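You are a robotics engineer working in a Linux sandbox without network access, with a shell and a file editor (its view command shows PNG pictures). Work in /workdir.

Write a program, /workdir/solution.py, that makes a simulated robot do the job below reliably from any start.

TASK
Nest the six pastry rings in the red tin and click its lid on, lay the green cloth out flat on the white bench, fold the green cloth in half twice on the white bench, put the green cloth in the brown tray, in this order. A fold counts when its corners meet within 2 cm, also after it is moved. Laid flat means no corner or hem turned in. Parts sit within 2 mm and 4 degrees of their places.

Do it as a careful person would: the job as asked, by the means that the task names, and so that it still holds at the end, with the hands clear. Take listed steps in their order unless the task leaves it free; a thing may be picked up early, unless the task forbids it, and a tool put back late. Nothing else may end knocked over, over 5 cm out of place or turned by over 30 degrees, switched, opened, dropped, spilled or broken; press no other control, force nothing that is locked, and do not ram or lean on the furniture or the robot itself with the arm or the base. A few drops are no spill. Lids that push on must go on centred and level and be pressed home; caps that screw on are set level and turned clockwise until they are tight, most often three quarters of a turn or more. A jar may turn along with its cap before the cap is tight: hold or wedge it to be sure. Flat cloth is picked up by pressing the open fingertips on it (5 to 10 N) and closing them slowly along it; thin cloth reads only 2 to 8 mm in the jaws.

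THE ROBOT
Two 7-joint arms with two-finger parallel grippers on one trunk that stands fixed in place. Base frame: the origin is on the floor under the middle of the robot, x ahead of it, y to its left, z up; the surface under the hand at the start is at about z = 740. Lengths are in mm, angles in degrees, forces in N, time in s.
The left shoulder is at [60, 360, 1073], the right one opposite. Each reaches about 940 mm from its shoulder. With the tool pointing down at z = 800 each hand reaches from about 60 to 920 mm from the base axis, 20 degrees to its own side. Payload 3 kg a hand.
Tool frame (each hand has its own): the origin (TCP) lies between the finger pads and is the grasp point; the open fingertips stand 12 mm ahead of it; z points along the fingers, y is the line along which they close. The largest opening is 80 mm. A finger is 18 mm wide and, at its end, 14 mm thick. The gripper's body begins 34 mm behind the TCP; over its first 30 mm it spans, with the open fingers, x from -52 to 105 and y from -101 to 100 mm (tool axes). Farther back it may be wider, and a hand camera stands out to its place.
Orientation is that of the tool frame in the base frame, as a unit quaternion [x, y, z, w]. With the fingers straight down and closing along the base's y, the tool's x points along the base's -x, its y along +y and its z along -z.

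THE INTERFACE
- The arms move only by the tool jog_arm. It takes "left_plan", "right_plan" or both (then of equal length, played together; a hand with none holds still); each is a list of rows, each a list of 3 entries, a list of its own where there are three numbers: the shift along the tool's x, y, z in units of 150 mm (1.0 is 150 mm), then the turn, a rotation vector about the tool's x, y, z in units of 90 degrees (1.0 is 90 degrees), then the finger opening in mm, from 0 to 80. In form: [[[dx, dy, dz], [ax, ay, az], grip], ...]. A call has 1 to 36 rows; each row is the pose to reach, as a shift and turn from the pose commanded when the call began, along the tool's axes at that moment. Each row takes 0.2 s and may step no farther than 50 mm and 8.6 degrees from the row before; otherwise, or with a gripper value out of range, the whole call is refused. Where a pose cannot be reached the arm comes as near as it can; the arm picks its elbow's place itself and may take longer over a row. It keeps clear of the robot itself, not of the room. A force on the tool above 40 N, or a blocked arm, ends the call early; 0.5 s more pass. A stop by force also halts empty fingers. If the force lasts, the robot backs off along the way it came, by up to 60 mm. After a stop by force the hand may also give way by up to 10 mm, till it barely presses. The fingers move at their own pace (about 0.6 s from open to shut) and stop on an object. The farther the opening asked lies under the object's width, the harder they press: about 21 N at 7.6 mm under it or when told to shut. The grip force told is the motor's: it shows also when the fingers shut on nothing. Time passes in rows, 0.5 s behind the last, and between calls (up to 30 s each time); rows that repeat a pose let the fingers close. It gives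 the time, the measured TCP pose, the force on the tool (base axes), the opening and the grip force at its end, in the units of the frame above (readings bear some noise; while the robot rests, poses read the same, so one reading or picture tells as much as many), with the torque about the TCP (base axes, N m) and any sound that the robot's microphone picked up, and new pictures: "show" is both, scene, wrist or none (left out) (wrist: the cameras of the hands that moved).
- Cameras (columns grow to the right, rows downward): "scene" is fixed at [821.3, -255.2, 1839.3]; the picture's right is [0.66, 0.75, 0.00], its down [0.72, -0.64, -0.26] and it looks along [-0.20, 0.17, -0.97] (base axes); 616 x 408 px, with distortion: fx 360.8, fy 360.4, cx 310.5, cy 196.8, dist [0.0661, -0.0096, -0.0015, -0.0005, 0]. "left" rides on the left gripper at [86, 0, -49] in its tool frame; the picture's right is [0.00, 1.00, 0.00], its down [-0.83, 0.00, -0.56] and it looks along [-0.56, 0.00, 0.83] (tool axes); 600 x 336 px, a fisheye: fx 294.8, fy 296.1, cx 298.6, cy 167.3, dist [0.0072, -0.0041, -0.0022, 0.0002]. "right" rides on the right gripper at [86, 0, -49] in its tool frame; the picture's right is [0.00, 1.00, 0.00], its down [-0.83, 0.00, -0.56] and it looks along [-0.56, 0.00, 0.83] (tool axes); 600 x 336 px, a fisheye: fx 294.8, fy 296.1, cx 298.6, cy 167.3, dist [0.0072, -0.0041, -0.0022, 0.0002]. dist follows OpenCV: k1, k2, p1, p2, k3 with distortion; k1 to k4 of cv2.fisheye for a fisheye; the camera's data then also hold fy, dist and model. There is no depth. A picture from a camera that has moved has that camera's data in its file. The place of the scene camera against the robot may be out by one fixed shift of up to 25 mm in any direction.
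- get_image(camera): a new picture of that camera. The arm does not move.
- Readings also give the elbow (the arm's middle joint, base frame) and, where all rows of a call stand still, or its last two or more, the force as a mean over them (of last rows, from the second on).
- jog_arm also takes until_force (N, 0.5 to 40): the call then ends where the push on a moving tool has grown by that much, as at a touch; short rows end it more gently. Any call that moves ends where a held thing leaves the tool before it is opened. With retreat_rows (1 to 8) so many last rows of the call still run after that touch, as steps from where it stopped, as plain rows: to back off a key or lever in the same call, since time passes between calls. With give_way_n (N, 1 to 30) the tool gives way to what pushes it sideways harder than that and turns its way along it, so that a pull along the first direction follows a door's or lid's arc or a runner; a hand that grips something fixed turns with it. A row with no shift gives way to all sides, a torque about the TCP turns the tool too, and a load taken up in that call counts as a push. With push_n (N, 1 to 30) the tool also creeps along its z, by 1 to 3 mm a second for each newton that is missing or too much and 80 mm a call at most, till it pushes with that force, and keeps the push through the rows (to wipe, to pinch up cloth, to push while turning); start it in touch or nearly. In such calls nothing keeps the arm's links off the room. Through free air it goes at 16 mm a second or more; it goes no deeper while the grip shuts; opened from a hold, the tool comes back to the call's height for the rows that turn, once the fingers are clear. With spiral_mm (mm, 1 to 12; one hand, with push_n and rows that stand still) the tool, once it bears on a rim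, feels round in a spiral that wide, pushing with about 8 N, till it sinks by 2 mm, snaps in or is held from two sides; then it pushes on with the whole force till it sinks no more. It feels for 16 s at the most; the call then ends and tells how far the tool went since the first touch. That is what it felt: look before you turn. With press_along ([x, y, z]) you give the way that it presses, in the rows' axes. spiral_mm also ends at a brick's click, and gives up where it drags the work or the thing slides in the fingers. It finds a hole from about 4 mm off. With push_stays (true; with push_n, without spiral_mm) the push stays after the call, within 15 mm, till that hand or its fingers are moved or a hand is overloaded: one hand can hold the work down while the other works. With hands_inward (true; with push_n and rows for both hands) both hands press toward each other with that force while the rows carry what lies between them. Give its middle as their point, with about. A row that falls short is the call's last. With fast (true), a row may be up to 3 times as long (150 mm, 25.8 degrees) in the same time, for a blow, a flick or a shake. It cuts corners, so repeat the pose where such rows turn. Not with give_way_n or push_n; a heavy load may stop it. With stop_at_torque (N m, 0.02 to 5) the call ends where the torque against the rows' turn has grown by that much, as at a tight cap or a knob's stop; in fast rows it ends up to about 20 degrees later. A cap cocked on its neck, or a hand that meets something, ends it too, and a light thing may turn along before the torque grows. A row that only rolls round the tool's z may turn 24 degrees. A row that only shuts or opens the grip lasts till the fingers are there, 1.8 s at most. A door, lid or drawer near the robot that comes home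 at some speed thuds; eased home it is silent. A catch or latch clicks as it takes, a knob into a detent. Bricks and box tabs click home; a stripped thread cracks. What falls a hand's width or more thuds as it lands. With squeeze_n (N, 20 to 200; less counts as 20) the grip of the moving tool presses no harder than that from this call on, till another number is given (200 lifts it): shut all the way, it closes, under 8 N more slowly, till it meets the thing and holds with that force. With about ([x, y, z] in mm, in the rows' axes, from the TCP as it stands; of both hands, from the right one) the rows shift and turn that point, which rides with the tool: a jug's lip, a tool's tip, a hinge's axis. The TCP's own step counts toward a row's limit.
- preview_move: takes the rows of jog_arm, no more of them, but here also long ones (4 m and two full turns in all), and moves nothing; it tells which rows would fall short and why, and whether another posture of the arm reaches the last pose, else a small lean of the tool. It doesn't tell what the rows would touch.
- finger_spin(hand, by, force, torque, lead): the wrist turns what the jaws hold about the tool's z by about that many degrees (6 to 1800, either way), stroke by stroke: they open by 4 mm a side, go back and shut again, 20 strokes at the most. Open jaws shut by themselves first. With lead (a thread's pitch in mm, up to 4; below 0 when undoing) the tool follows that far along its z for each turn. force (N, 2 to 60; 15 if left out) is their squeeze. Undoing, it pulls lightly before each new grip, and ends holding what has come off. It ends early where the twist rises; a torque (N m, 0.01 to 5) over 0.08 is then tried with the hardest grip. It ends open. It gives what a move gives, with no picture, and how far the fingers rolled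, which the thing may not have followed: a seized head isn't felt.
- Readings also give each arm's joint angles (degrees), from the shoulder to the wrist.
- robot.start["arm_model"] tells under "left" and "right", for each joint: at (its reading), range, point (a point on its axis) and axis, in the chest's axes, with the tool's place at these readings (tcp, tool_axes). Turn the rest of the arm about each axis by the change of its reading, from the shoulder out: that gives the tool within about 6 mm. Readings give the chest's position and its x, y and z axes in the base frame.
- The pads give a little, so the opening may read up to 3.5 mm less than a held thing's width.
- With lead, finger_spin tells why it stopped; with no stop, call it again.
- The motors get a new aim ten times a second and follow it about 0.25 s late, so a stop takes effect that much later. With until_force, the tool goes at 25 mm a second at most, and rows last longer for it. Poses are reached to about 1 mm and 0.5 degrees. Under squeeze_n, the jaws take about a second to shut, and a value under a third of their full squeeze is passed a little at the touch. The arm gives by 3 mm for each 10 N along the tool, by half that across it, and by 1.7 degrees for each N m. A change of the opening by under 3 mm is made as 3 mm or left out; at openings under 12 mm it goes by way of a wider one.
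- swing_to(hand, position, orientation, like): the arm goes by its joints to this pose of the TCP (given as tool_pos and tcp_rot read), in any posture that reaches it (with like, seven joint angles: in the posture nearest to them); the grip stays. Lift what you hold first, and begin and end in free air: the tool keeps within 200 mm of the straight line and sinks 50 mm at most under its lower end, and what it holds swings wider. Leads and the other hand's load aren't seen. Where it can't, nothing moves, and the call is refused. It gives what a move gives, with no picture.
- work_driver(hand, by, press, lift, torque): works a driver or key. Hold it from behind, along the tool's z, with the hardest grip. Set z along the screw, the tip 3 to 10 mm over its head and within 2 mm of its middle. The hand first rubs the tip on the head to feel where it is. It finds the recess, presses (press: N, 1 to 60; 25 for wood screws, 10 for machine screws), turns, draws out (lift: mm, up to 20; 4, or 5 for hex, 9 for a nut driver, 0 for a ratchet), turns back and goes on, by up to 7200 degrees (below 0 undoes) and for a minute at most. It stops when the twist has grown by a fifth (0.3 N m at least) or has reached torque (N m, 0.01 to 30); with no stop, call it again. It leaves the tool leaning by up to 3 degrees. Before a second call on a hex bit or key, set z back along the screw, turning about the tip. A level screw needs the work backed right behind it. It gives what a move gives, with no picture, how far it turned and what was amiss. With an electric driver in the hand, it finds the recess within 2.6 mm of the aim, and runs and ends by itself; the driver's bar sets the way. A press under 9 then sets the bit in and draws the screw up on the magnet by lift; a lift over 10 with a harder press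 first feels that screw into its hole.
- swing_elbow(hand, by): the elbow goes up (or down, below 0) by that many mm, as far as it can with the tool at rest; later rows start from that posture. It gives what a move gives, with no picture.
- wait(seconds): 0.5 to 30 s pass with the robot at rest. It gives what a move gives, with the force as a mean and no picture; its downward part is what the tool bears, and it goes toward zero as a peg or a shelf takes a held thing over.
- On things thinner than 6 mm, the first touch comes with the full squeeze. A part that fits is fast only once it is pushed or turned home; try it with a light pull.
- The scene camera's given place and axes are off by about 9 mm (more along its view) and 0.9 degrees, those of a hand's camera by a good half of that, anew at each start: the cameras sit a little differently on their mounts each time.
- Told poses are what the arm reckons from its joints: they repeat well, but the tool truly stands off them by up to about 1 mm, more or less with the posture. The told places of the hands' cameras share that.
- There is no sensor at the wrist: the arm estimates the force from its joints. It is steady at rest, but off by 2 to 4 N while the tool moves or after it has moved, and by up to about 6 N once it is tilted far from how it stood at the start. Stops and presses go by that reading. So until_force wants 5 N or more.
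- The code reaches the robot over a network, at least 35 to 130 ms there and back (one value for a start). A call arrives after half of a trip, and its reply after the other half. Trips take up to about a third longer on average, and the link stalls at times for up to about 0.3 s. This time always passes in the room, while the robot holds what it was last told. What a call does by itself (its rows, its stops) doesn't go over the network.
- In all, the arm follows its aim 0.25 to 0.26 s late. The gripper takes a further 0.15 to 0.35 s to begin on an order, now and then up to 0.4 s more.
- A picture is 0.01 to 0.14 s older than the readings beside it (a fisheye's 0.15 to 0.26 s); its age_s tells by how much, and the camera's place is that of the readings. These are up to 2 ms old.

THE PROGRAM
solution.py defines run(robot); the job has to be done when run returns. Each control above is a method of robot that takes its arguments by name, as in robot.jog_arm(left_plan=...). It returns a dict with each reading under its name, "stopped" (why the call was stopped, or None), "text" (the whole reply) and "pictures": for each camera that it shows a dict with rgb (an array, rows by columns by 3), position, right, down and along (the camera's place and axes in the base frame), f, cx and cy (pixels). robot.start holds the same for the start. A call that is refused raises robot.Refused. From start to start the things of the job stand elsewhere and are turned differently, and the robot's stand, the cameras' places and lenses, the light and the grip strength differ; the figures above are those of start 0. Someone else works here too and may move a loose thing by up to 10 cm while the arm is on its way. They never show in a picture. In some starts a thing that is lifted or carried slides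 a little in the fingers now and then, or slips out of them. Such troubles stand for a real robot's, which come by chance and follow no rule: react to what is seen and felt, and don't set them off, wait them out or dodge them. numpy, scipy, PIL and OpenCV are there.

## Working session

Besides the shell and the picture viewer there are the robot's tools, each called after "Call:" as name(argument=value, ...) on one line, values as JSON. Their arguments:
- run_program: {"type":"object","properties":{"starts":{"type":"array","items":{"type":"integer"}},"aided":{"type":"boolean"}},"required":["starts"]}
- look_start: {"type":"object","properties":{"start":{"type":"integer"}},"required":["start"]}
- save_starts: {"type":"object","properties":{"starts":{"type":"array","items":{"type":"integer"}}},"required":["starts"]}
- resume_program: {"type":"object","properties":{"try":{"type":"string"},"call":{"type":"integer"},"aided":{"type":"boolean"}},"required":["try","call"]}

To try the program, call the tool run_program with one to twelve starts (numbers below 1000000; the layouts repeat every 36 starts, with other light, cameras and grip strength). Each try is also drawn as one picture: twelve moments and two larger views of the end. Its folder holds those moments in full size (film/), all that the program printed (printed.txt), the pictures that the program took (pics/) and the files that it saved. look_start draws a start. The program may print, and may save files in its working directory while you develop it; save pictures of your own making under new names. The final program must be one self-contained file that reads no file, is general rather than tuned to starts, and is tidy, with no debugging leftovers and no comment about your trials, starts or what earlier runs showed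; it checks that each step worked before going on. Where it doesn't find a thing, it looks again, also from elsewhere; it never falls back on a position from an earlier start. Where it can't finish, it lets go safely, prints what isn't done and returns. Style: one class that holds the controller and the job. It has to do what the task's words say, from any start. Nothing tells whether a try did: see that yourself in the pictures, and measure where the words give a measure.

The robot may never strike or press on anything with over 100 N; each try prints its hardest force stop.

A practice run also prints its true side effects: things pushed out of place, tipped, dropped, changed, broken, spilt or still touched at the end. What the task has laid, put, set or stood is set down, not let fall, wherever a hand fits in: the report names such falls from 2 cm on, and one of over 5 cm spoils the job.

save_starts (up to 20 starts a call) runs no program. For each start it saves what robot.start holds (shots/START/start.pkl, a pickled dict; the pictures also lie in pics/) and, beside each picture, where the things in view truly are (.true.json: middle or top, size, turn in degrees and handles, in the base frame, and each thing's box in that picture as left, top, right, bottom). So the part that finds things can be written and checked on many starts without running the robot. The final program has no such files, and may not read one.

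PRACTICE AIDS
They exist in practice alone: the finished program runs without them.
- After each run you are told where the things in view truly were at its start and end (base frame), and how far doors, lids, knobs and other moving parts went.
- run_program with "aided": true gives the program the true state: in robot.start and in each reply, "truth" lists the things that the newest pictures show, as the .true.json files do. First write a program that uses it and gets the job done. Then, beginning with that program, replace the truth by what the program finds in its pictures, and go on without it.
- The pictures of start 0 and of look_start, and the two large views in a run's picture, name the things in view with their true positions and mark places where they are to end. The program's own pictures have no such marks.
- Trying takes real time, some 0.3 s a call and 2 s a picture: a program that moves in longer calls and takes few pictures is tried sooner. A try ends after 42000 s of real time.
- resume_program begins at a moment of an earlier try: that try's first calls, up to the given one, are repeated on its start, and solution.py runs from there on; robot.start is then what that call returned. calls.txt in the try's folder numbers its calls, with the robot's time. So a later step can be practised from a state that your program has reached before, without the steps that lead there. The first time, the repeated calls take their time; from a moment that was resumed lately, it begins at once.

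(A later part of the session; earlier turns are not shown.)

```bash
cd /workdir; cat src/60_cloth.py src/50_room.py
```

```text
    # ------------------------------------------------------------ seeing the cloth

    def cloth_outline(self, shots, z=BENCH_Z + 2):
        """The cloth's outline in some pictures, and the points at which their view cuts it off."""
        mask, seen = colour_map(shots, "cloth", z)
        mask[:, int(to_cells([0, self.left_edge - 15])[0]):] = 0
        points = border(mask)
        if points is None:
            return None, []
        clear = cv2.erode(seen.astype(np.uint8), disc(9)).astype(np.float32)
        return points, points[sample(clear, to_cells(points)) < 0.5]

    def see_cloth(self, height=450.0, z=BENCH_Z + 2):
        """The whole outline of the cloth as it lies, with the hands off it."""
        spots = [self.cloth] + [self.work + [dx, dy] for dy in (0, -350, 300) for dx in (-100, 150)]
        for xy in spots:
            shots = []
            for _ in range(4):
                hand = RIGHT if xy[1] < 130 else LEFT
                self.park(OTHER[hand])
                self.grip[hand] = 80.0
                shots.append(self.look_from(hand, self.view_pose(hand, xy, height)))
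                points, cut = self.cloth_outline(shots, z)
                if points is None:
                    break
                self.cloth = points.mean(axis=0)
                if not len(cut) or len(shots) == 4:
                    return points
                xy = (self.cloth + nearest(cut, cut.mean(axis=0))) / 2
        raise Failed("the cloth is not found")

    def is_free(self, xy):
        """Whether fingers can press here: on the bench, clear of the tin and of the tray's rim."""
        return (10 < xy[0] - self.near_edge < DEEPEST + 20 and abs(depth_in(self.tray.corners, xy)) > 28
                and np.linalg.norm(xy - self.places["tin"][:2]) > 90)

    # ------------------------------------------------------------ handling the cloth

    def pinch_pose(self, hand, xy, yaw, best_tilt=0.0):
        """A pose within reach that has both fingertips on the bench, either side of a line along the yaw."""
        middle = self.bearing(hand, xy) - SIDE[hand] * 45
        yaw = middle + wrap(yaw - middle)
        return max((pose_at(xy, PRESS_Z, yaw, tilt) for tilt in (best_tilt, 0, 8, -8, 16, -15, 24)),
                   key=lambda pose: min(self.slack(hand, pose), self.slack(hand, raised(pose, 840)), 10))

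    def corner_pose(self, hand, corner, depth=CORNER_DEPTH):
        return self.pinch_pose(hand, corner.tip + depth * corner.inward, heading(corner.inward))

    def can_pinch(self, hand, corner):
        pose = self.corner_pose(hand, corner)
        return self.is_free(pose[:2]) and self.slack(hand, pose) > 3

    def pair_poses(self, pair):
        poses = {}
        for hand, toe in ((LEFT, pair.left_toe), (RIGHT, pair.right_toe)):
            xy = np.array(pair[:2]) + SIDE[hand] * pair.span / 2 * direction(pair.line)
            pose = pose_at(xy, pair.z, pair.line - 90 - SIDE[hand] * toe, splay(pair.span))
            poses[hand] = turned(pose, direction(pair.line), pair.pitch)
        return poses

    def lean_pair(self, poses):
        """These poses within reach; the right hand leans away from a left one that leans toward it."""
        left = self.lean(LEFT, poses[LEFT])
        toward = np.degrees(np.arcsin(tool_axes(left)[:2, 2] @ unit((poses[LEFT] - poses[RIGHT])[:2])))
        return {LEFT: left, RIGHT: self.lean(RIGHT, poses[RIGHT], toward if toward > 12 and left[2] > 1000 else 0)}

    def as_held(self, like):
        """A pair like this one, but placed where the hands are."""
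        left, right = self.pose(LEFT)[:3], self.pose(RIGHT)[:3]
        return Pair(*(left + right) / 2, 90 + wrap(heading(left - right) - 90), np.linalg.norm((left - right)[:2]), *like[5:])

    def rub(self, openings, ways=None, force=7.5):
        """Presses the fingertips on the cloth and takes them slowly along it to these openings.

        Given a level direction for each, the hands follow it by half of what their fingers close,
        so that the rest of the cloth stays where it is.
        """
        def plan(hand):
            now = min(self.gap(hand), 80)
            gaps = [self.grip[hand]] * 3 + [*np.linspace(now, openings[hand], count)] + [openings[hand]] * 2
            way = np.r_[ways[hand] if ways else (0, 0), 0] @ tool_axes(self.pose(hand)) / 300
            least = 0 if openings[hand] else 4
            return [[(way * (max(now, least) - max(before, least))).tolist(), [0, 0, 0], float(gap)]
                    for before, gap in zip([now] * 4 + gaps[3:], gaps)]

        count = 2 + int(max(abs(self.gap(hand) - openings[hand]) for hand in openings) / (4 if ways else 9))
        for push in ({"push_n": force}, {}, {}):        # fingers that jam on the bench go on without the push
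            self.jog({hand: plan(hand) for hand in openings}, **push)
            if not self.state["stopped"]:
                break
            self.grip.update({hand: min(self.gap(hand), 80) for hand in openings})
        self.grip.update(openings)

    def touch_down(self, poses):
        """From above these poses, sets the open fingertips on the cloth."""
        def descend(height, **options):
            return self.move({hand: [raised(pose, PRESS_Z + height)] for hand, pose in poses.items()}, **options)

        if not descend(34, speed=150, dwell=2):
            raise Failed("the hands did not get to the cloth")
        if descend(12, until_force=8):
            descend(-4, speed=10, until_force=5)

    def pinch(self, poses, ways=None):
        self.touch_down(poses)
        bare = [hand for hand in poses if self.pose(hand)[2] < PRESS_Z + 0.9]
        if bare and len(poses) == 1:        # both fingers stand beside the cloth, and would jam on the bench
            self.go(bare[0], raised(self.pose(bare[0]), PRESS_Z + 1.5), dwell=1)
            self.fingers(bare, *np.linspace(self.grip[bare[0]], 0, 7), 0, 0)
        else:
            self.rub({hand: 0.0 for hand in poses}, ways, 10.0 if ways else 7.5)
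        missed = [hand for hand in poses if not LEAST_GAP < self.gap(hand) < 25]
        if missed:
            self.move({hand: [shifted(self.pose(hand), 6 * UP)] for hand in missed}, speed=40)
            self.fingers(missed, 20, 40, 40)
            self.lift_hands(missed)
            raise Failed("a pinch missed the cloth")

    def pinch_corner(self, hand, corner, grips=CORNER_GRIPS, clear=840.0):
        """Pinches a corner, if need be farther in and wider; gives how far from its tip."""
        for depth, opening in grips:
            pose = self.corner_pose(hand, corner, depth)
            self.grip[hand] = opening
            self.travel(hand, raised(pose, clear), z=clear)
            with suppress(Failed):
                self.pinch({hand: pose})
                return depth
        raise Failed("a pinch missed the cloth")

    def hover(self, poses, points, opening):
        """Takes both hands above these poses, checks that the cloth still has this outline, and gives their pictures."""
        apart = 50 * unit((poses[LEFT] - poses[RIGHT])[:2])
        for hand in sorted(HANDS, key=lambda hand: SIDE[hand] * self.pose(hand)[1]):
            self.grip[hand] = opening
            self.travel(hand, self.lean(hand, raised(shifted(poses[hand], SIDE[hand] * apart), 880)))
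        self.move({hand: [raised(pose, 840)] for hand, pose in poses.items()}, dwell=2)
        shots = {hand: self.shoot(hand) for hand in HANDS}
        if any(has_moved(shot, points) for shot in shots.values()):
            raise Failed("the cloth has been moved")
        return shots

    def lift_hands(self, hands, by=70.0):
        self.move({hand: [self.lean(hand, shifted(self.pose(hand), by * UP))] for hand in hands}, speed=120)

    def holding(self):
        """The hands that hold cloth."""
        return [hand for hand in HANDS if self.grip[hand] < 5 and self.gap(hand) > LEAST_GAP]

    def check_hold(self, hands, arrived=True):
        if set(hands) - set(self.holding()):
            raise Failed("the cloth slipped")
        if not arrived:
            raise Failed("the hands were held up")

    def move_pair(self, *pairs, **options):
        """Takes both hands through some pairs of poses; tells whether they got there."""
        stations = [self.as_held(pairs[0])]
        for pair in pairs:
            count = 1 + int(abs(pair.line - stations[-1].line) / 12)
            stations += [Pair(*row) for row in np.linspace(stations[-1], pair, count + 1)[1:]]
        poses = [self.lean_pair(self.pair_poses(station)) for station in stations[1:]]
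        return self.move({hand: [pose[hand] for pose in poses] for hand in HANDS}, **options)

    def carry_cloth(self, *pairs, stops=False, **options):
        self.check_hold(HANDS, self.move_pair(*pairs, **options) or stops)

    def stretch(self, pair):
        """Goes to a pair's place and takes the hands apart, to its span or until the cloth is taut; gives the span."""
        self.carry_cloth(pair._replace(span=min(self.as_held(pair).span, pair.span - 20) - 15), dwell=2)
        self.carry_cloth(pair, speed=14, until_force=5, stops=True)
        return self.as_held(pair).span - (15 if self.state["stopped"] else 0)

    def lay(self, end, way, hang):
        """Lays down what hangs this far from both hands, which go forward (1) or back (-1) to the end."""
        def before(distance, height):
            return ahead(end, -way * distance, BENCH_Z + height)

        self.carry_cloth(before(hang + RUN_UP, hang + 45), speed=180, dwell=4, stops=True)
        self.carry_cloth(before(hang + RUN_UP - 30, hang + RUN_UP / 4 - 13), before(hang - 55, hang - 42),
                         before(30, 45), before(0, TIP + 10), speed=120, dwell=1)
        self.cloth = np.array(before(hang / 2, 0)[:2])

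    def iron(self, poses, way):
        """Unrolls a flap: at each pose one finger pins the cloth while the other, a little raised, strokes this way."""
        poses = {hand: turned(pose, across(way), -1.5) for hand, pose in poses.items()}
        self.grip.update(dict.fromkeys(poses, 0.0))
        self.move({hand: [raised(pose, PRESS_Z + 48)] for hand, pose in poses.items()}, speed=150, dwell=2)
        self.touch_down(poses)
        self.rub(dict.fromkeys(poses, 80.0), dict.fromkeys(poses, -way), 10.0)
        self.lift_hands(poses, 40)

    def smooth_corners(self):
        """Lets go of two corners and strokes them outward."""
        poses = {hand: shifted(self.pinch_pose(hand, self.pose(hand)[:2], self.pose(hand)[3]), UP) for hand in HANDS}
        self.move({hand: [shifted(pose, 6 * UP), pose] for hand, pose in poses.items()}, speed=20)
        self.fingers(HANDS, 16, 32, 48, 48)
        self.move({hand: [shifted(pose, -14 * direction(pose[3]))] for hand, pose in poses.items()}, speed=30)
        self.lift_hands(HANDS)

    def put_down(self):
        """Lowers whatever cloth the hands hold onto the work place, and frees them."""
        hands = self.holding()
        if any(self.pose(hand)[2] > 830 for hand in hands):
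            if len(hands) == 1:
                self.fingers([OTHER[hands[0]]], 40)
                self.park(OTHER[hands[0]])
            poses = {hand: self.pose(hand) for hand in hands}
            shift = self.work - np.mean([pose[:2] for pose in poses.values()], axis=0)
            top = max(900, *(pose[2] for pose in poses.values()))
            self.move({hand: [self.lean(hand, pose_at(pose[:2] + by, z, pose[3]))
                              for by, z in ((0, top), (shift, top), (shift, 790))] for hand, pose in poses.items()})
            self.cloth = self.work
        self.fingers(HANDS, 20, 40, 40)
        low = [hand for hand in HANDS if self.pose(hand)[2] < SAFE_Z]
        if low:
            self.lift_hands(low, 90)

    # ------------------------------------------------------------ spreading the cloth

    def trail(self, hand, length):
        """Hangs the cloth from a hand and lays its lower end out on the bench; gives where that should be."""
        side, middle = SIDE[hand], np.array([min(self.work[0], 580), np.clip(self.work[1] + 40, -35, 35)])

        def at(offset, height):
            return self.lean(hand, pose_at(middle + [0, side * offset], BENCH_Z + height, -side * 80))

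        here = self.pose(hand)
        self.check_hold([hand], self.go(hand, self.lean(hand, raised(here, max(here[2], 860))),
                                        at(-150, length + 20), dwell=4))
        self.check_hold([hand], self.go(hand, at(20, length - 130), at(0.93 * length - 150, 0.31 * length)))
        return middle - [0, side * 70]

    def take_tail(self, hand):
        """The other hand trails the cloth; this one pinches its free end, which is a corner."""
        length, away = DIAGONAL, np.array([0.0, SIDE[hand]])
        for _ in range(3):
            self.park(hand)
            expected = self.trail(OTHER[hand], length)
            self.grip[hand] = 80.0
            points = self.cloth_outline([self.look_from(hand, self.view_pose(hand, expected, 330))])[0]
            short = 300 if points is None else expected @ away - (points @ away).max()
            if short < 150:
                break
            length -= 0.7 * short
        else:
            raise Failed("the end of the cloth is not found")
        tip = points[np.argmax(points @ away)]
        ends = [corner for corner in find_corners(points) if (tip - corner.tip) @ away < 25
                and corner.inward @ away < -0.3] or [SimpleNamespace(tip=tip, inward=-away, flaw=0)]
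        self.pinch_corner(hand, min(ends, key=lambda corner: corner.flaw - corner.tip @ away / 2))

    def take_anywhere(self, points, attempt):
        """Pinches the cloth at what looks most like a corner, on later attempts elsewhere."""
        middle = points.mean(axis=0)
        spots = sorted(find_corners(points), key=lambda corner: 4 * corner.flaw - np.linalg.norm(corner.tip - middle))[:3]
        spots += [SimpleNamespace(tip=xy - [CORNER_DEPTH, 0], inward=direction(0))
                  for xy in (middle, *(points[::40] + middle) / 2) if depth_in(points, xy) > 20]
        options = [(hand, spot) for spot in spots for hand in [RIGHT if spot.tip[1] < 40 else LEFT]
                   if self.can_pinch(hand, spot)]
        if not options:
            raise Failed("the cloth is out of reach")
        hand, spot = options[attempt % len(options)]
        self.park(OTHER[hand])
        self.pinch_corner(hand, spot, clear=860)

    def hand_over(self, hand):
        """Both hands hold the cloth; the other one lets go, close by this one."""
        other, here = OTHER[hand], self.pose(hand)
        beside = pose_at(here[:2] - [0, SIDE[hand] * 300], here[2] + 90, self.pose(other)[3])
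        self.go(other, self.lean(other, beside))
        self.fingers([other], 20, 40, 40)
        self.lift_hands([other])

    def lay_by_diagonal(self, at_corner):
        """From the hold of one hand, finds two opposite corners and lays the cloth down folded between them."""
        end = Pair(min(self.work[0] - 150, self.near_edge + DEEPEST - 400), self.work[1] + 40, 0.0, 90.0, DIAGONAL - 37)
        for turn in range(int(at_corner), 5):
            hand = OTHER[self.holding()[0]]
            self.take_tail(hand)
            if turn:
                span = self.stretch(ahead(end, 190, BENCH_Z + 380))
                if span > LENGTH - 10 * turn:
                    self.lay(end._replace(span=span), -1, 305)
                    return self.smooth_corners()
            self.hand_over(hand)
            self.check_hold([hand])
        raise Failed("the cloth is tangled")

    def landing(self, edge, over):
        """How the cloth is laid by a long edge: where the hands end, which way they go, and how much hangs from them."""
        toe, way, hang = 90 + 45 * edge.way, -edge.way if over else edge.way, BREADTH - 42
        x = self.work[0] + way * (BREADTH / 2 - (55 if over else INSET))
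        x = min(x, self.near_edge + DEEPEST - (hang + RUN_UP if way < 0 else 30))
        return Pair(x, self.work[1], 0.0, 90.0, LENGTH - 58, toe, toe), way, hang

    def can_take(self, edge):
        """Whether both hands can pinch an edge, and then lay the cloth by it."""
        end, way, hang = self.landing(edge, False)
        first = self.pair_poses(ahead(end, -way * (hang + RUN_UP - 30), BENCH_Z + hang))
        return abs(wrap(edge.line - end.line, 180)) < 58 and all(
            self.can_pinch(hand, edge.corners[hand]) and self.slack(hand, self.lean(hand, first[hand])) > 0
            for hand in HANDS)

    def upper_edge(self, points):
        """Of a cloth folded along its diagonal, the long edge whose hem is seen to run on over the other layer."""
        edges = crossing_edges(points)
        if not edges:
            return None
        spot = edges[0].notch + 30 * np.mean([edge.onward for edge in edges], axis=0)
        hand = RIGHT if spot[1] < 60 else LEFT
        self.park(OTHER[hand])
        shots = [self.look_from(hand, self.view_pose(hand, spot, 170, yaw)) for yaw in (0, -SIDE[hand] * 165)]
        seams = [sum(seam_contrast(shot, edge.notch + 10 * edge.onward, edge.onward) for shot in shots)
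                 for edge in edges]
        edge = edges[np.argmax(seams)]
        return edge if (len(edges) > 1 or seams[0] > 0.06) and self.can_take(edge) else None

    def choose_edge(self, points, lays):
        """The long edge to take next, or None, and whether to turn the cloth over by it.

        Corners straighten while they hang free, so the edges are taken by turns.  A corner that
        lands turned in and stays so lies under the cloth, and can be opened once that is turned
        over.  A hem that was turned in at both holds stays so, and calls for a fresh start.
        """
        share = area(points) / (LENGTH * BREADTH)
        if share < 0.64:
            return (self.upper_edge(points) if share > 0.38 and len(lays) < 2 else None), False
        if len(lays) > 6 or sum(lay.span < LENGTH - 72 for lay in lays[-2:]) == 2:
            return None, False
        edges = [edge for edge in long_edges(points) if self.can_take(edge)]
        if not lays:
            return min(edges, default=None, key=lambda edge: edge.flaw), False
        over = not lays[-1].over and any(lays[-1].way * (corner.tip - points.mean(axis=0))[0] < 0
                                         for corner in turned_corners(points, 11))
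        return max(edges, default=None, key=lambda edge: (edge.way == lays[-1].way) == over), over

    def lay_by_edge(self, edge, points, over):
        """Hangs the cloth from the corners of an edge and lays it out, the same side up or turned over."""
        self.hover({hand: self.corner_pose(hand, edge.corners[hand]) for hand in HANDS}, points, CORNER_OPENING)
        for hand in sorted(HANDS, key=lambda hand: edge.corners[hand].flaw):
            self.pinch_corner(hand, edge.corners[hand])
        self.lift_hands(HANDS, 90)
        end, way, hang = self.landing(edge, over)
        middle = ahead(end, -way * (hang / 2 + 50), BENCH_Z + hang + 80)
        self.carry_cloth(self.as_held(middle)._replace(x=self.work[0], y=self.work[1], z=BENCH_Z + 280, line=edge.line))
        span = self.stretch(middle)
        self.lay(end._replace(span=span), way, hang)
        if over:
            self.fingers(HANDS, 15, 30, 40, 40)
            self.lift_hands(HANDS)
        else:
            self.smooth_corners()
        return SimpleNamespace(way=way, over=over, span=span)

    def open_corner(self, corner):
        """Irons a corner outward, which opens it if it lies turned in on top."""
        hand = RIGHT if corner.tip[1] < self.cloth[1] else LEFT
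        self.park(OTHER[hand])
        for inside in (2 * corner.size + 30, max(2 * corner.size - 12, 42))[int(corner.size < 12):]:
            xy = corner.tip - inside * corner.way
            pose = max((self.pinch_pose(hand, xy, heading(corner.way) + turn) for turn in (90, -90)), key=lambda pose: (
                min(self.slack(hand, shifted(pose, 40 * corner.way)), 10), -abs(pose[3] - self.pose(hand)[3])))
            if self.slack(hand, shifted(pose, 40 * corner.way)) > 0 and self.is_free(xy + 40 * corner.way):
                self.travel(hand, raised(pose, PRESS_Z + 48), z=PRESS_Z + 48)
                self.iron({hand: pose}, corner.way)

    def spread(self):
        """Works on the cloth until it lies flat, its long sides along the bench; gives its outline."""
        lays, ironed, mishaps = [], False, 0
        while self.state["clock"] < PATIENCE:
            try:
                at_corner = len(self.holding()) == 1
                if not at_corner:
                    points = self.see_cloth()
                    if turned_corners(points, 6) and not ironed:
                        ironed = True
                        for corner in turned_corners(points, 6):
                            self.open_corner(corner)
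                        continue
                    if lies_flat(points) and self.plan_fold(points, 0):
                        return points
                    edge, over = self.choose_edge(points, lays) if mishaps % 4 < 3 else (None, False)
                    if edge is not None:
                        lays, ironed = lays + [self.lay_by_edge(edge, points, over)], False
                        continue
                    self.take_anywhere(points, mishaps)
                lays, ironed = [], False
                self.lay_by_diagonal(at_corner)
                mishaps = 0
            except Failed:
                mishaps += 1
                if len(self.holding()) != 1 or mishaps % 3 == 0:
                    self.put_down()
        raise Failed("the cloth does not come to lie flat")

    # ------------------------------------------------------------ making room

    def slide_tin(self, xy):
        """Takes the closed tin by its knob and shifts it, barely off the bench, without turning it."""
        for _ in range(6):
            hand, foot = self.tin_hand(), self.seat("lid")
            if np.linalg.norm(foot[:2] - xy) < 12:
                return
            self.park(OTHER[hand])
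            grasps = [pose_at(foot, foot[2] + hold_height("lid"), self.bearing(hand, foot) + SIDE[hand] * twist, tilt)
                      for tilt in TILTS for twist in sorted(range(-180, 91, 15), key=abs)]
            grasp = max(grasps, key=lambda pose: min(8, self.slack(hand, self.close_view(hand, pose)), self.path_slack(
                hand, [shifted(pose, 50 * UP), pose, np.r_[xy, pose[2:]], np.r_[xy, pose[2] + 50, pose[3:]]])))
            self.grip[hand] = KNOB + 16
            fits = detect_round(self.look_from(hand, self.close_view(hand, grasp)), "lid", foot[2])
            if not fits:
                self.places["lid"] = self.places["tin"]
                self.find_again("lid")
            self.places["tin"] = np.r_[(fits[0].foot if fits else self.places["lid"])[:2], BENCH_Z]
            if fits and np.linalg.norm(fits[0].foot - foot) < 12:
                grasp[:2] = fits[0].foot[:2]
                with suppress(Failed):
                    self.shift_tin(hand, grasp, xy)
        raise Failed("the tin could not be shifted")

    def shift_tin(self, hand, grasp, xy):
        self.go(hand, shifted(grasp, 45 * UP), shifted(grasp, 20 * UP), speed=150)
        self.grasp(hand, "lid", grasp, self.seat("lid"))
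        start = shifted(self.pose(hand), 2 * UP)
        goal = np.r_[xy, start[2:]]
        ease = np.r_[unit(goal - start)[:2], 0.0] * min(6, np.linalg.norm(goal - start) / 8)
        if self.go(hand, start, shifted(start, ease), shifted(start, 3 * ease), shifted(goal, -3 * ease),
                   shifted(goal, -ease), goal, speed=100):
            self.go(hand, shifted(goal, -5 * UP), until_force=6)
        self.places["tin"] = np.r_[self.pose(hand)[:2], BENCH_Z]
        self.release(hand)

    def find_tray(self):
        """Looks for the tray, first where it was last seen."""
        spots = [(x, y) for y in (-420, -200) for x in (560, 420, 700)]
        self.grip[RIGHT] = 80.0
        for xy in ([] if self.tray is None else [self.tray.middle]) + spots:
            for _ in range(2):
                tray = detect_tray(self.look_from(RIGHT, self.view_pose(RIGHT, np.array(xy, float), 440)))
                if tray is None:
                    break
                if np.linalg.norm(tray.middle - xy) < 70:
                    self.tray = tray
                    return
                xy = tray.middle
        raise Failed("the tray is not found")

    def slide_tray(self, xy, axis):
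        """Takes the tray by a long rim and slides it to a place, with its long sides at this heading.

        It turns at the right end of the bench, clear of the cloth.
        """
        self.park(LEFT)
        for _ in range(5):
            self.find_tray()
            start, goal = np.r_[self.tray.middle, self.tray.axis], np.r_[xy, axis]
            if np.linalg.norm(goal[:2] - start[:2]) < 10 and abs(goal[2] - start[2]) < 4:
                return
            right, left = sorted((start, goal), key=lambda place: place[1])
            bend = np.r_[left[0], right[1], left[2]] if left[1] - right[1] > 40 else (start + goal) / 2
            places = [start + share * (bend - start) for share in (0, 0.04, 0.15, 0.36, 0.57, 0.78, 0.95)]
            places += [bend + share * (goal - bend) for share in (0.05, 0.22, 0.43, 0.64, 0.85, 0.96, 1)]
            path = [pose_at(place[:2] + (TRAY[1] / 2 - 1) * across(direction(place[2])), TRAY_RIM_Z + 2, place[2])
                    for place in places]
            self.grip[RIGHT] = 24.0
            self.travel(RIGHT, shifted(path[0], 24 * UP), z=830, dwell=2)
            if self.go(RIGHT, path[0], until_force=6):
                self.fingers([RIGHT], 0, 0)
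                if self.gap(RIGHT) > LEAST_GAP and self.go(RIGHT, *path[1:], speed=100):
                    self.tray.middle = xy
                self.fingers([RIGHT], 16, 16)
            self.go(RIGHT, shifted(self.pose(RIGHT), 50 * UP), speed=150)
        raise Failed("the tray could not be slid")

    def make_room(self):
        """Chooses where on the bench to work on the cloth, and takes the tin out of the way."""
        self.park(LEFT)
        self.find_tray()
        self.tray_home, self.tin_home = (self.tray.middle, self.tray.axis), self.places["tin"][:2]
        self.work = np.array([max(self.near_edge + 190, 600), max(self.tray.corners[:, 1].max() + 305, 0)])
        self.cloth = self.work
        aside = np.array([730, self.left_edge - 80])
        if self.places["tin"][1] < aside[1] - 30 or self.places["tin"][0] < aside[0] - 100:
            self.slide_tin(aside)
```

```bash
cd /workdir; cat dev/dev.py dev/cd.py; cat sl.py tl.sh
```

```text
import pickle, time, traceback
np.set_printoptions(precision=1, suppress=True, linewidth=220)
def log(*a):
    with open('log.txt','a') as f: print(*a,file=f)
def tname(n): return n.replace(' pastry ring','').replace('red tin lid','lid').replace('red tin','tin').replace('green cloth','cloth')
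class Dev(Job):
    n=0
    def __init__(s,robot):
        super().__init__(robot); s.T={}; s.see(robot.start); s.t0=time.time()
    def see(s,r):
        for t in r.get('truth') or []: s.T[tname(t['name'])]=t
    def log(s,*a): log(f"[{s.state['clock']:.0f}s p{s.n}]",*a)
    def jog(s,plans,**o):
        super().jog(plans,**o)
        for l in s.state['text'].split('\n'):
            if not l.startswith(('left_','right_','chest','clock','left joints allow','right joints allow','stops so far')) and 'as much as was asked' not in l: s.log('  !',l[:200])
    def shoot(s,hand):
        real=s.robot.get_image; box={}
        class P:
            def get_image(_,camera):
                box['r']=real(camera=camera); return box['r']
        rob=s.robot; s.robot=P()
        try: shot=super().shoot(hand)
        finally: s.robot=rob
        s.n+=1; s.see(box['r']); shot.n=s.n
        pickle.dump((box['r']['pictures'][hand],box['r'].get('truth'),dict(hand=hand,pose=shot.pose,gap=s.gap(hand),tint=s.tint[hand],mount=s.mount[hand])),open(f'p{s.n:03d}_{hand}.pkl','wb'))
        return shot
    def scene(s):
        r=s.robot.get_image(camera='scene'); s.n+=1; s.see(r)
        pickle.dump((r['pictures']['scene'],r.get('truth'),{}),open(f'p{s.n:03d}_scene.pkl','wb'))
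def traced(name,show=lambda s,a,r:''):
    f=getattr(Job,name)
    def g(s,*a,**k):
        try: r=f(s,*a,**k)
        except Failed as e:
            s.log(name,'FAILED',e); raise
        s.log(name,*[x for x in a if isinstance(x,str)],show(s,a,r)); return r
    setattr(Dev,name,g)
def guarded(s,f):
    try: f()
    except Failed as e: s.log('FAILED',e); print('FAILED',e)
    except Exception: s.log(traceback.format_exc()); print(traceback.format_exc().strip().split("\n")[-1][:150])
    s.log('END real',int(time.time()-s.t0))
def own(s):
    c=s.T.get('cloth')
    if not c: return ''
    o=np.array(c['own_corners']); d=np.linalg.norm(o[:,None]-o,axis=2); n=np.sort(d,axis=1)
    return f"own {[[int(round(v)) for v in p] for p in o]} nn {n[:,1].max():.0f} all {d.max():.0f} open {c['lies_open']} top {c['top_z']:.0f}".replace(', ',',')
def mapimg(s,shot,points=None):
    rgb=pickle.load(open(f'p{shot.n:03d}_{shot.hand}.pkl','rb'))[0]['rgb']
    im=map_of(shot,np.ascontiguousarray(rgb[...,::-1]))
    if points is not None:
        for c in find_corners(points): cv2.circle(im,tuple(int(v) for v in to_cells(c.tip)),4,(0,255,255),1)
    for p in (s.T.get('cloth') or {}).get('own_corners',[]): cv2.drawMarker(im,tuple(int(v) for v in to_cells(p)),(0,0,255),cv2.MARKER_CROSS,5,1)
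    cv2.imwrite(f'm{shot.n:03d}.jpg',im[:400,130:650][::-1,::-1])
_shoot=Dev.shoot
def shoot(s,hand):
    s.last=_shoot(s,hand); return s.last
Dev.shoot=shoot
def rs(r): return f"mid {r.middle} ax {r.axis:.0f} L {r.lengths} B {r.breadths} rough {r.rough:.0f} blunt {r.blunt:.0f}"
def see_show(s,a,r):
    r=r[0]
    mapimg(s,s.last,r)
    if r is None: return 'none'
    return f"area {area(r)/1e3:.0f} "+' '.join(f"({c.tip[0]:.0f},{c.tip[1]:.0f} a{c.angle:.0f} b{c.blunt:.0f})" for c in find_corners(r))+'\n      '+rs(fit_rectangle(r))+'\n      '+own(s)
traced('cloth_outline',see_show)
def G(s): return f"gaps {s.gap(LEFT)} {s.gap(RIGHT)}"
def F(s,h): return np.array(s.state[h+'_contact_force'])
_jog=Dev.jog
def jog(s,plans,**o):
    _jog(s,plans,**o)
    if 'push_n' in o and 'press_along' not in o and list(plans.values())[0][-1][2]==0: s.log('pinch',*[f"{x} {s.pose(x)} Fz {F(s,x)[2]:.0f} gap {s.gap(x)}" for x in plans])
Dev.jog=jog
traced('stretch',lambda s,a,r:f"{r:.0f} {G(s)} F {F(s,LEFT)} {F(s,RIGHT)}")
traced('trail',lambda s,a,r:f"{a[1]:.0f} gap {s.gap(a[0])}")
traced('lay',lambda s,a,r:f"{G(s)} {s.pose(LEFT)} {s.pose(RIGHT)}")
traced('slide_tin',lambda s,a,r:f"{s.places['tin']}")
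traced('find_tray',lambda s,a,r:rs(s.tray)+f" true {s.T.get('brown tray',{}).get('centre')}")
traced('make_room',lambda s,a,r:f"work {s.work} near {s.near_edge:.0f} left {s.left_edge:.0f}")
traced('choose_edge',lambda s,a,r:'none' if r[0] is None else f"{r[0].corners[LEFT].tip} {r[0].corners[RIGHT].tip} way {r[0].way} flaw {r[0].flaw:.0f} {'OVER' if r[1] else ''}")
traced('open_corner',lambda s,a,r:f'{a[0].tip} {a[0].size:.0f}')
for _n in ('put_down','lay_by_diagonal','lay_by_edge','take_anywhere','fold_over','stow','slide_tray','spread'): traced(_n)
_seam=seam_contrast
def seam_contrast(shot,start,along):
    r=_seam(shot,start,along); log(f'   seam p{shot.n} {start} {heading(along):.0f} {r:.3f}'); return r
MOUNTS={27:([4.58,-3.06,6.69,.52,-.66,.04,.32],[-2.85,-2.75,8.06,-.21,.23,-.01,.33]),11:([.93,1.96,-12.39,-.07,.4,-.62,.09],[4.05,3.38,.16,-.43,.86,.04,.12])}
def resumed(robot,st=None,mount=None):
    s=Dev(robot); s.scene()
    s.mount={h:np.array(m,float) for h,m in zip(HANDS,mount or MOUNTS[st])}
    for h in HANDS: s.grip[h]=80. if s.gap(h)>12 else 0.
    b=s.T['white bench']['top']; s.near_edge=b[0]-340; s.left_edge=b[1]+610
    t=s.T.get('tin') or s.T['lid']; s.places={'tin':np.r_[t['centre'][:2],BENCH_Z]}; s.places['lid']=s.places['tin']; s.nested=[*RINGS,'lid']
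    c=np.array(s.T['brown tray']['centre'][:2] if 'brown tray' in s.T else s.T['shift tray']['top'][:2]); s.tray_home=(np.array([b[0]-140,b[1]-400.]),0.)
    s.tray=SimpleNamespace(middle=c,axis=0.,corners=c+np.array([[-160,-125],[160,-125],[160,125],[-160,125.]]))
    s.work=np.array([max(s.near_edge+190,600),max(b[1]+30,0)],float); s.tin_home=np.array([s.near_edge+200,b[1]+250.]); s.cloth=np.array(s.T['cloth']['centre'][:2])
    return s
_carry=Job.move_pair
def move_pair(s,*a,**k):
    r=_carry(s,*a,**k)
    if getattr(s,'verbose',0): s.scene(); s.log('  carry',np.array(a[-1][:5]),G(s),own(s))
    return r
Job.move_pair=move_pair
def J(s): return ' '.join(str([int(q) for q in s.state[h+'_joint angles']]).replace(' ','') for h in HANDS)
_cn=corner_near
def corner_near(shot,xy,way,reach,z=BENCH_Z+2):
    s=Dev.me
    try: r=_cn(shot,xy,way,reach,z)
    except Failed: mapimg(s,shot); log(f'   corner p{shot.n} {shot.hand} NOT FOUND near {xy}'); raise
    c=r; r=c.tip; sq=c.square-r
    o=np.array((s.T.get('cloth') or {}).get('own_corners',[[0,0,0]])); o=o[np.argsort(np.linalg.norm(o[:,:2]-r,axis=1)+(o[:,2]>765)*99)]
    mapimg(s,shot); log(f'   corner p{shot.n} {shot.hand} {r} moved {r-xy} true-seen {o[0,:2]-r} z{o[0,2]:.0f} a{c.angle:.0f} sq {sq}'); return c
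_init=Dev.__init__
def init(s,robot): _init(s,robot); Dev.me=s; s.stroke=8.; s.peel=12.; s.k1=(29.,54.); s.scoop_pitch=11.
Dev.__init__=init
def rel(s,line):
    o=oc(s); f=direction(line-90); l=direction(line); d=np.linalg.norm(o[:,None]-o,axis=2)
    return f"(v,u,z) {[[round((q-o[0])[:2]@f),round((q-o[0])[:2]@l),round(q[2])] for q in o]} nn {np.sort(d,axis=1)[:,1].max():.0f} all {d.max():.0f}".replace(', ',',')
def side_views(s,xy,yaws,hand=LEFT):
    s.grip[hand]=80.
    for yaw in yaws:
        p=pose_at(np.array(xy)-25*direction(yaw),795,yaw); s.look_from(hand,p,z=800)
def oc(s): s.scene(); return np.array(s.T['cloth']['own_corners'])
def dbg(s):
    if getattr(s,'verbose',0): s.scene(); s.log('  at',s.pose(LEFT),s.pose(RIGHT),G(s),own(s))
    if getattr(s,'verbose',0)>1 and s.pose(LEFT)[2]<800: s.shoot(LEFT); s.shoot(RIGHT)
Job.dbg=dbg
_pinch=Job.pinch
def pinch(s,poses,ways=None):
    _pinch(s,poses,ways); s.dbg()
Job.pinch=pinch
def spread_rows(s,hand,openings,pitches,now_pitch,fw,pin):
    here=s.pose(hand); g0=max(s.gap(hand),4); out=[]
    for g,p in zip(openings,pitches):
        q=shifted(turned(here,across(fw),p-now_pitch),pin*fw*(max(g,4)-g0)/2)
        r=s.rows(hand,[q])[0]; r[2]=float(g); out.append(r)
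    return out

_see=Job.see_cloth
def see_cloth(s,*a,**k):
    if s.state['clock']>getattr(s,'limit',1500): raise RuntimeError('dev time limit')
    return _see(s,*a,**k)
Job.see_cloth=see_cloth
MOUNTS[10]=[[-2.2, -0.43, -7.26, 0.24, -0.1, -0.14, 0.26], [3.31, -0.51, 7.36, 0.13, 0.21, -0.07, 0.35]]
def shake(s,hands,offsets):
    s.jog({h:s.rows(h,[shifted(s.pose(h),np.array(o,float)) for o in offsets]) for h in hands},fast=True)

_td=Job.touch_down
def touch_down(s,poses):
    _td(s,poses); s.log('touch',*[f"{h} z {s.pose(h)[2]:.1f} Fz {F(s,h)[2]:.0f}" for h in poses])
Job.touch_down=touch_down
import sys,re,glob
# sl.py RUN [from to] : compact spread log
for d in sorted(glob.glob(f'runs/{sys.argv[1]}*')):
    t0,t1=(int(sys.argv[2]),int(sys.argv[3])) if len(sys.argv)>2 else (0,9999)
    print('==',d); L=open(d+'/log.txt').read().split('\n'); out=[]; t=0; last=''
    for i,l in enumerate(L):
        m=re.match(r'\[(\d+)s p(\d+)\] (.*)',l)
        if not m: continue
        t=int(m[1]); b=m[3]
        if not t0<=t<=t1: continue
        if b.startswith('cloth_outline area'): last=f"p{m[2]} a{b.split()[2]}"
        elif b.startswith('choose_edge'): out.append(f"\n{t} {last} "+('none' if 'none' in b else re.sub(r'\.\d','',b[12:]).replace('  ',' ')))
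        elif b.startswith('pinch'): out.append('g'+'/'.join(re.findall(r'gap ([\d.]+)',b)))
        elif b.startswith('stretch') and 'FAILED' not in b: out.append('S'+b.split()[1])
        elif b.startswith('trail') and 'FAILED' not in b: out.append('t'+b.split()[1][0])
        elif 'FAILED' in b: out.append('<'+b.replace('FAILED ','')[:50]+'>')
        elif b.startswith('MARK'): out.append('\n'+b[:150])
        elif b.startswith('  !'): out.append('!'+re.sub(r'.*?(\d+ N|out of reach|heard.{0,12}|fell short|blocked|left the).*',r'\1',b)[:40])
    txt=' '.join(out).replace('!out of reach','!R').replace('the hands were held up','HELD').replace('a pinch missed the cloth','MISS').replace('the cloth slipped','SLIP')
    txt=re.sub(r'(!R )+','!R ',txt); lines=[]; prev=''; n=0
    for l in txt.split('\n'):
        key=re.sub(r'[\d.]+','',l).strip()
        if key==prev and 'MISS' in l: n+=1; continue
        if n: lines.append(f'  (x{n})'); n=0
        prev=key; lines.append(l)
    print('\n'.join(lines)+(f' (x{n})' if n else ''))
#!/bin/bash
# tl.sh RUN_startS t0 t1 [width]
awk -v a=$2 -v b=$3 '{ if (match($0,/^\[[0-9]+s/)) t=substr($0,2,RLENGTH-2)+0; if (t>=a && t<=b) print }' runs/$1/log.txt | grep -v " touch " | cut -c1-${4:-170}
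```

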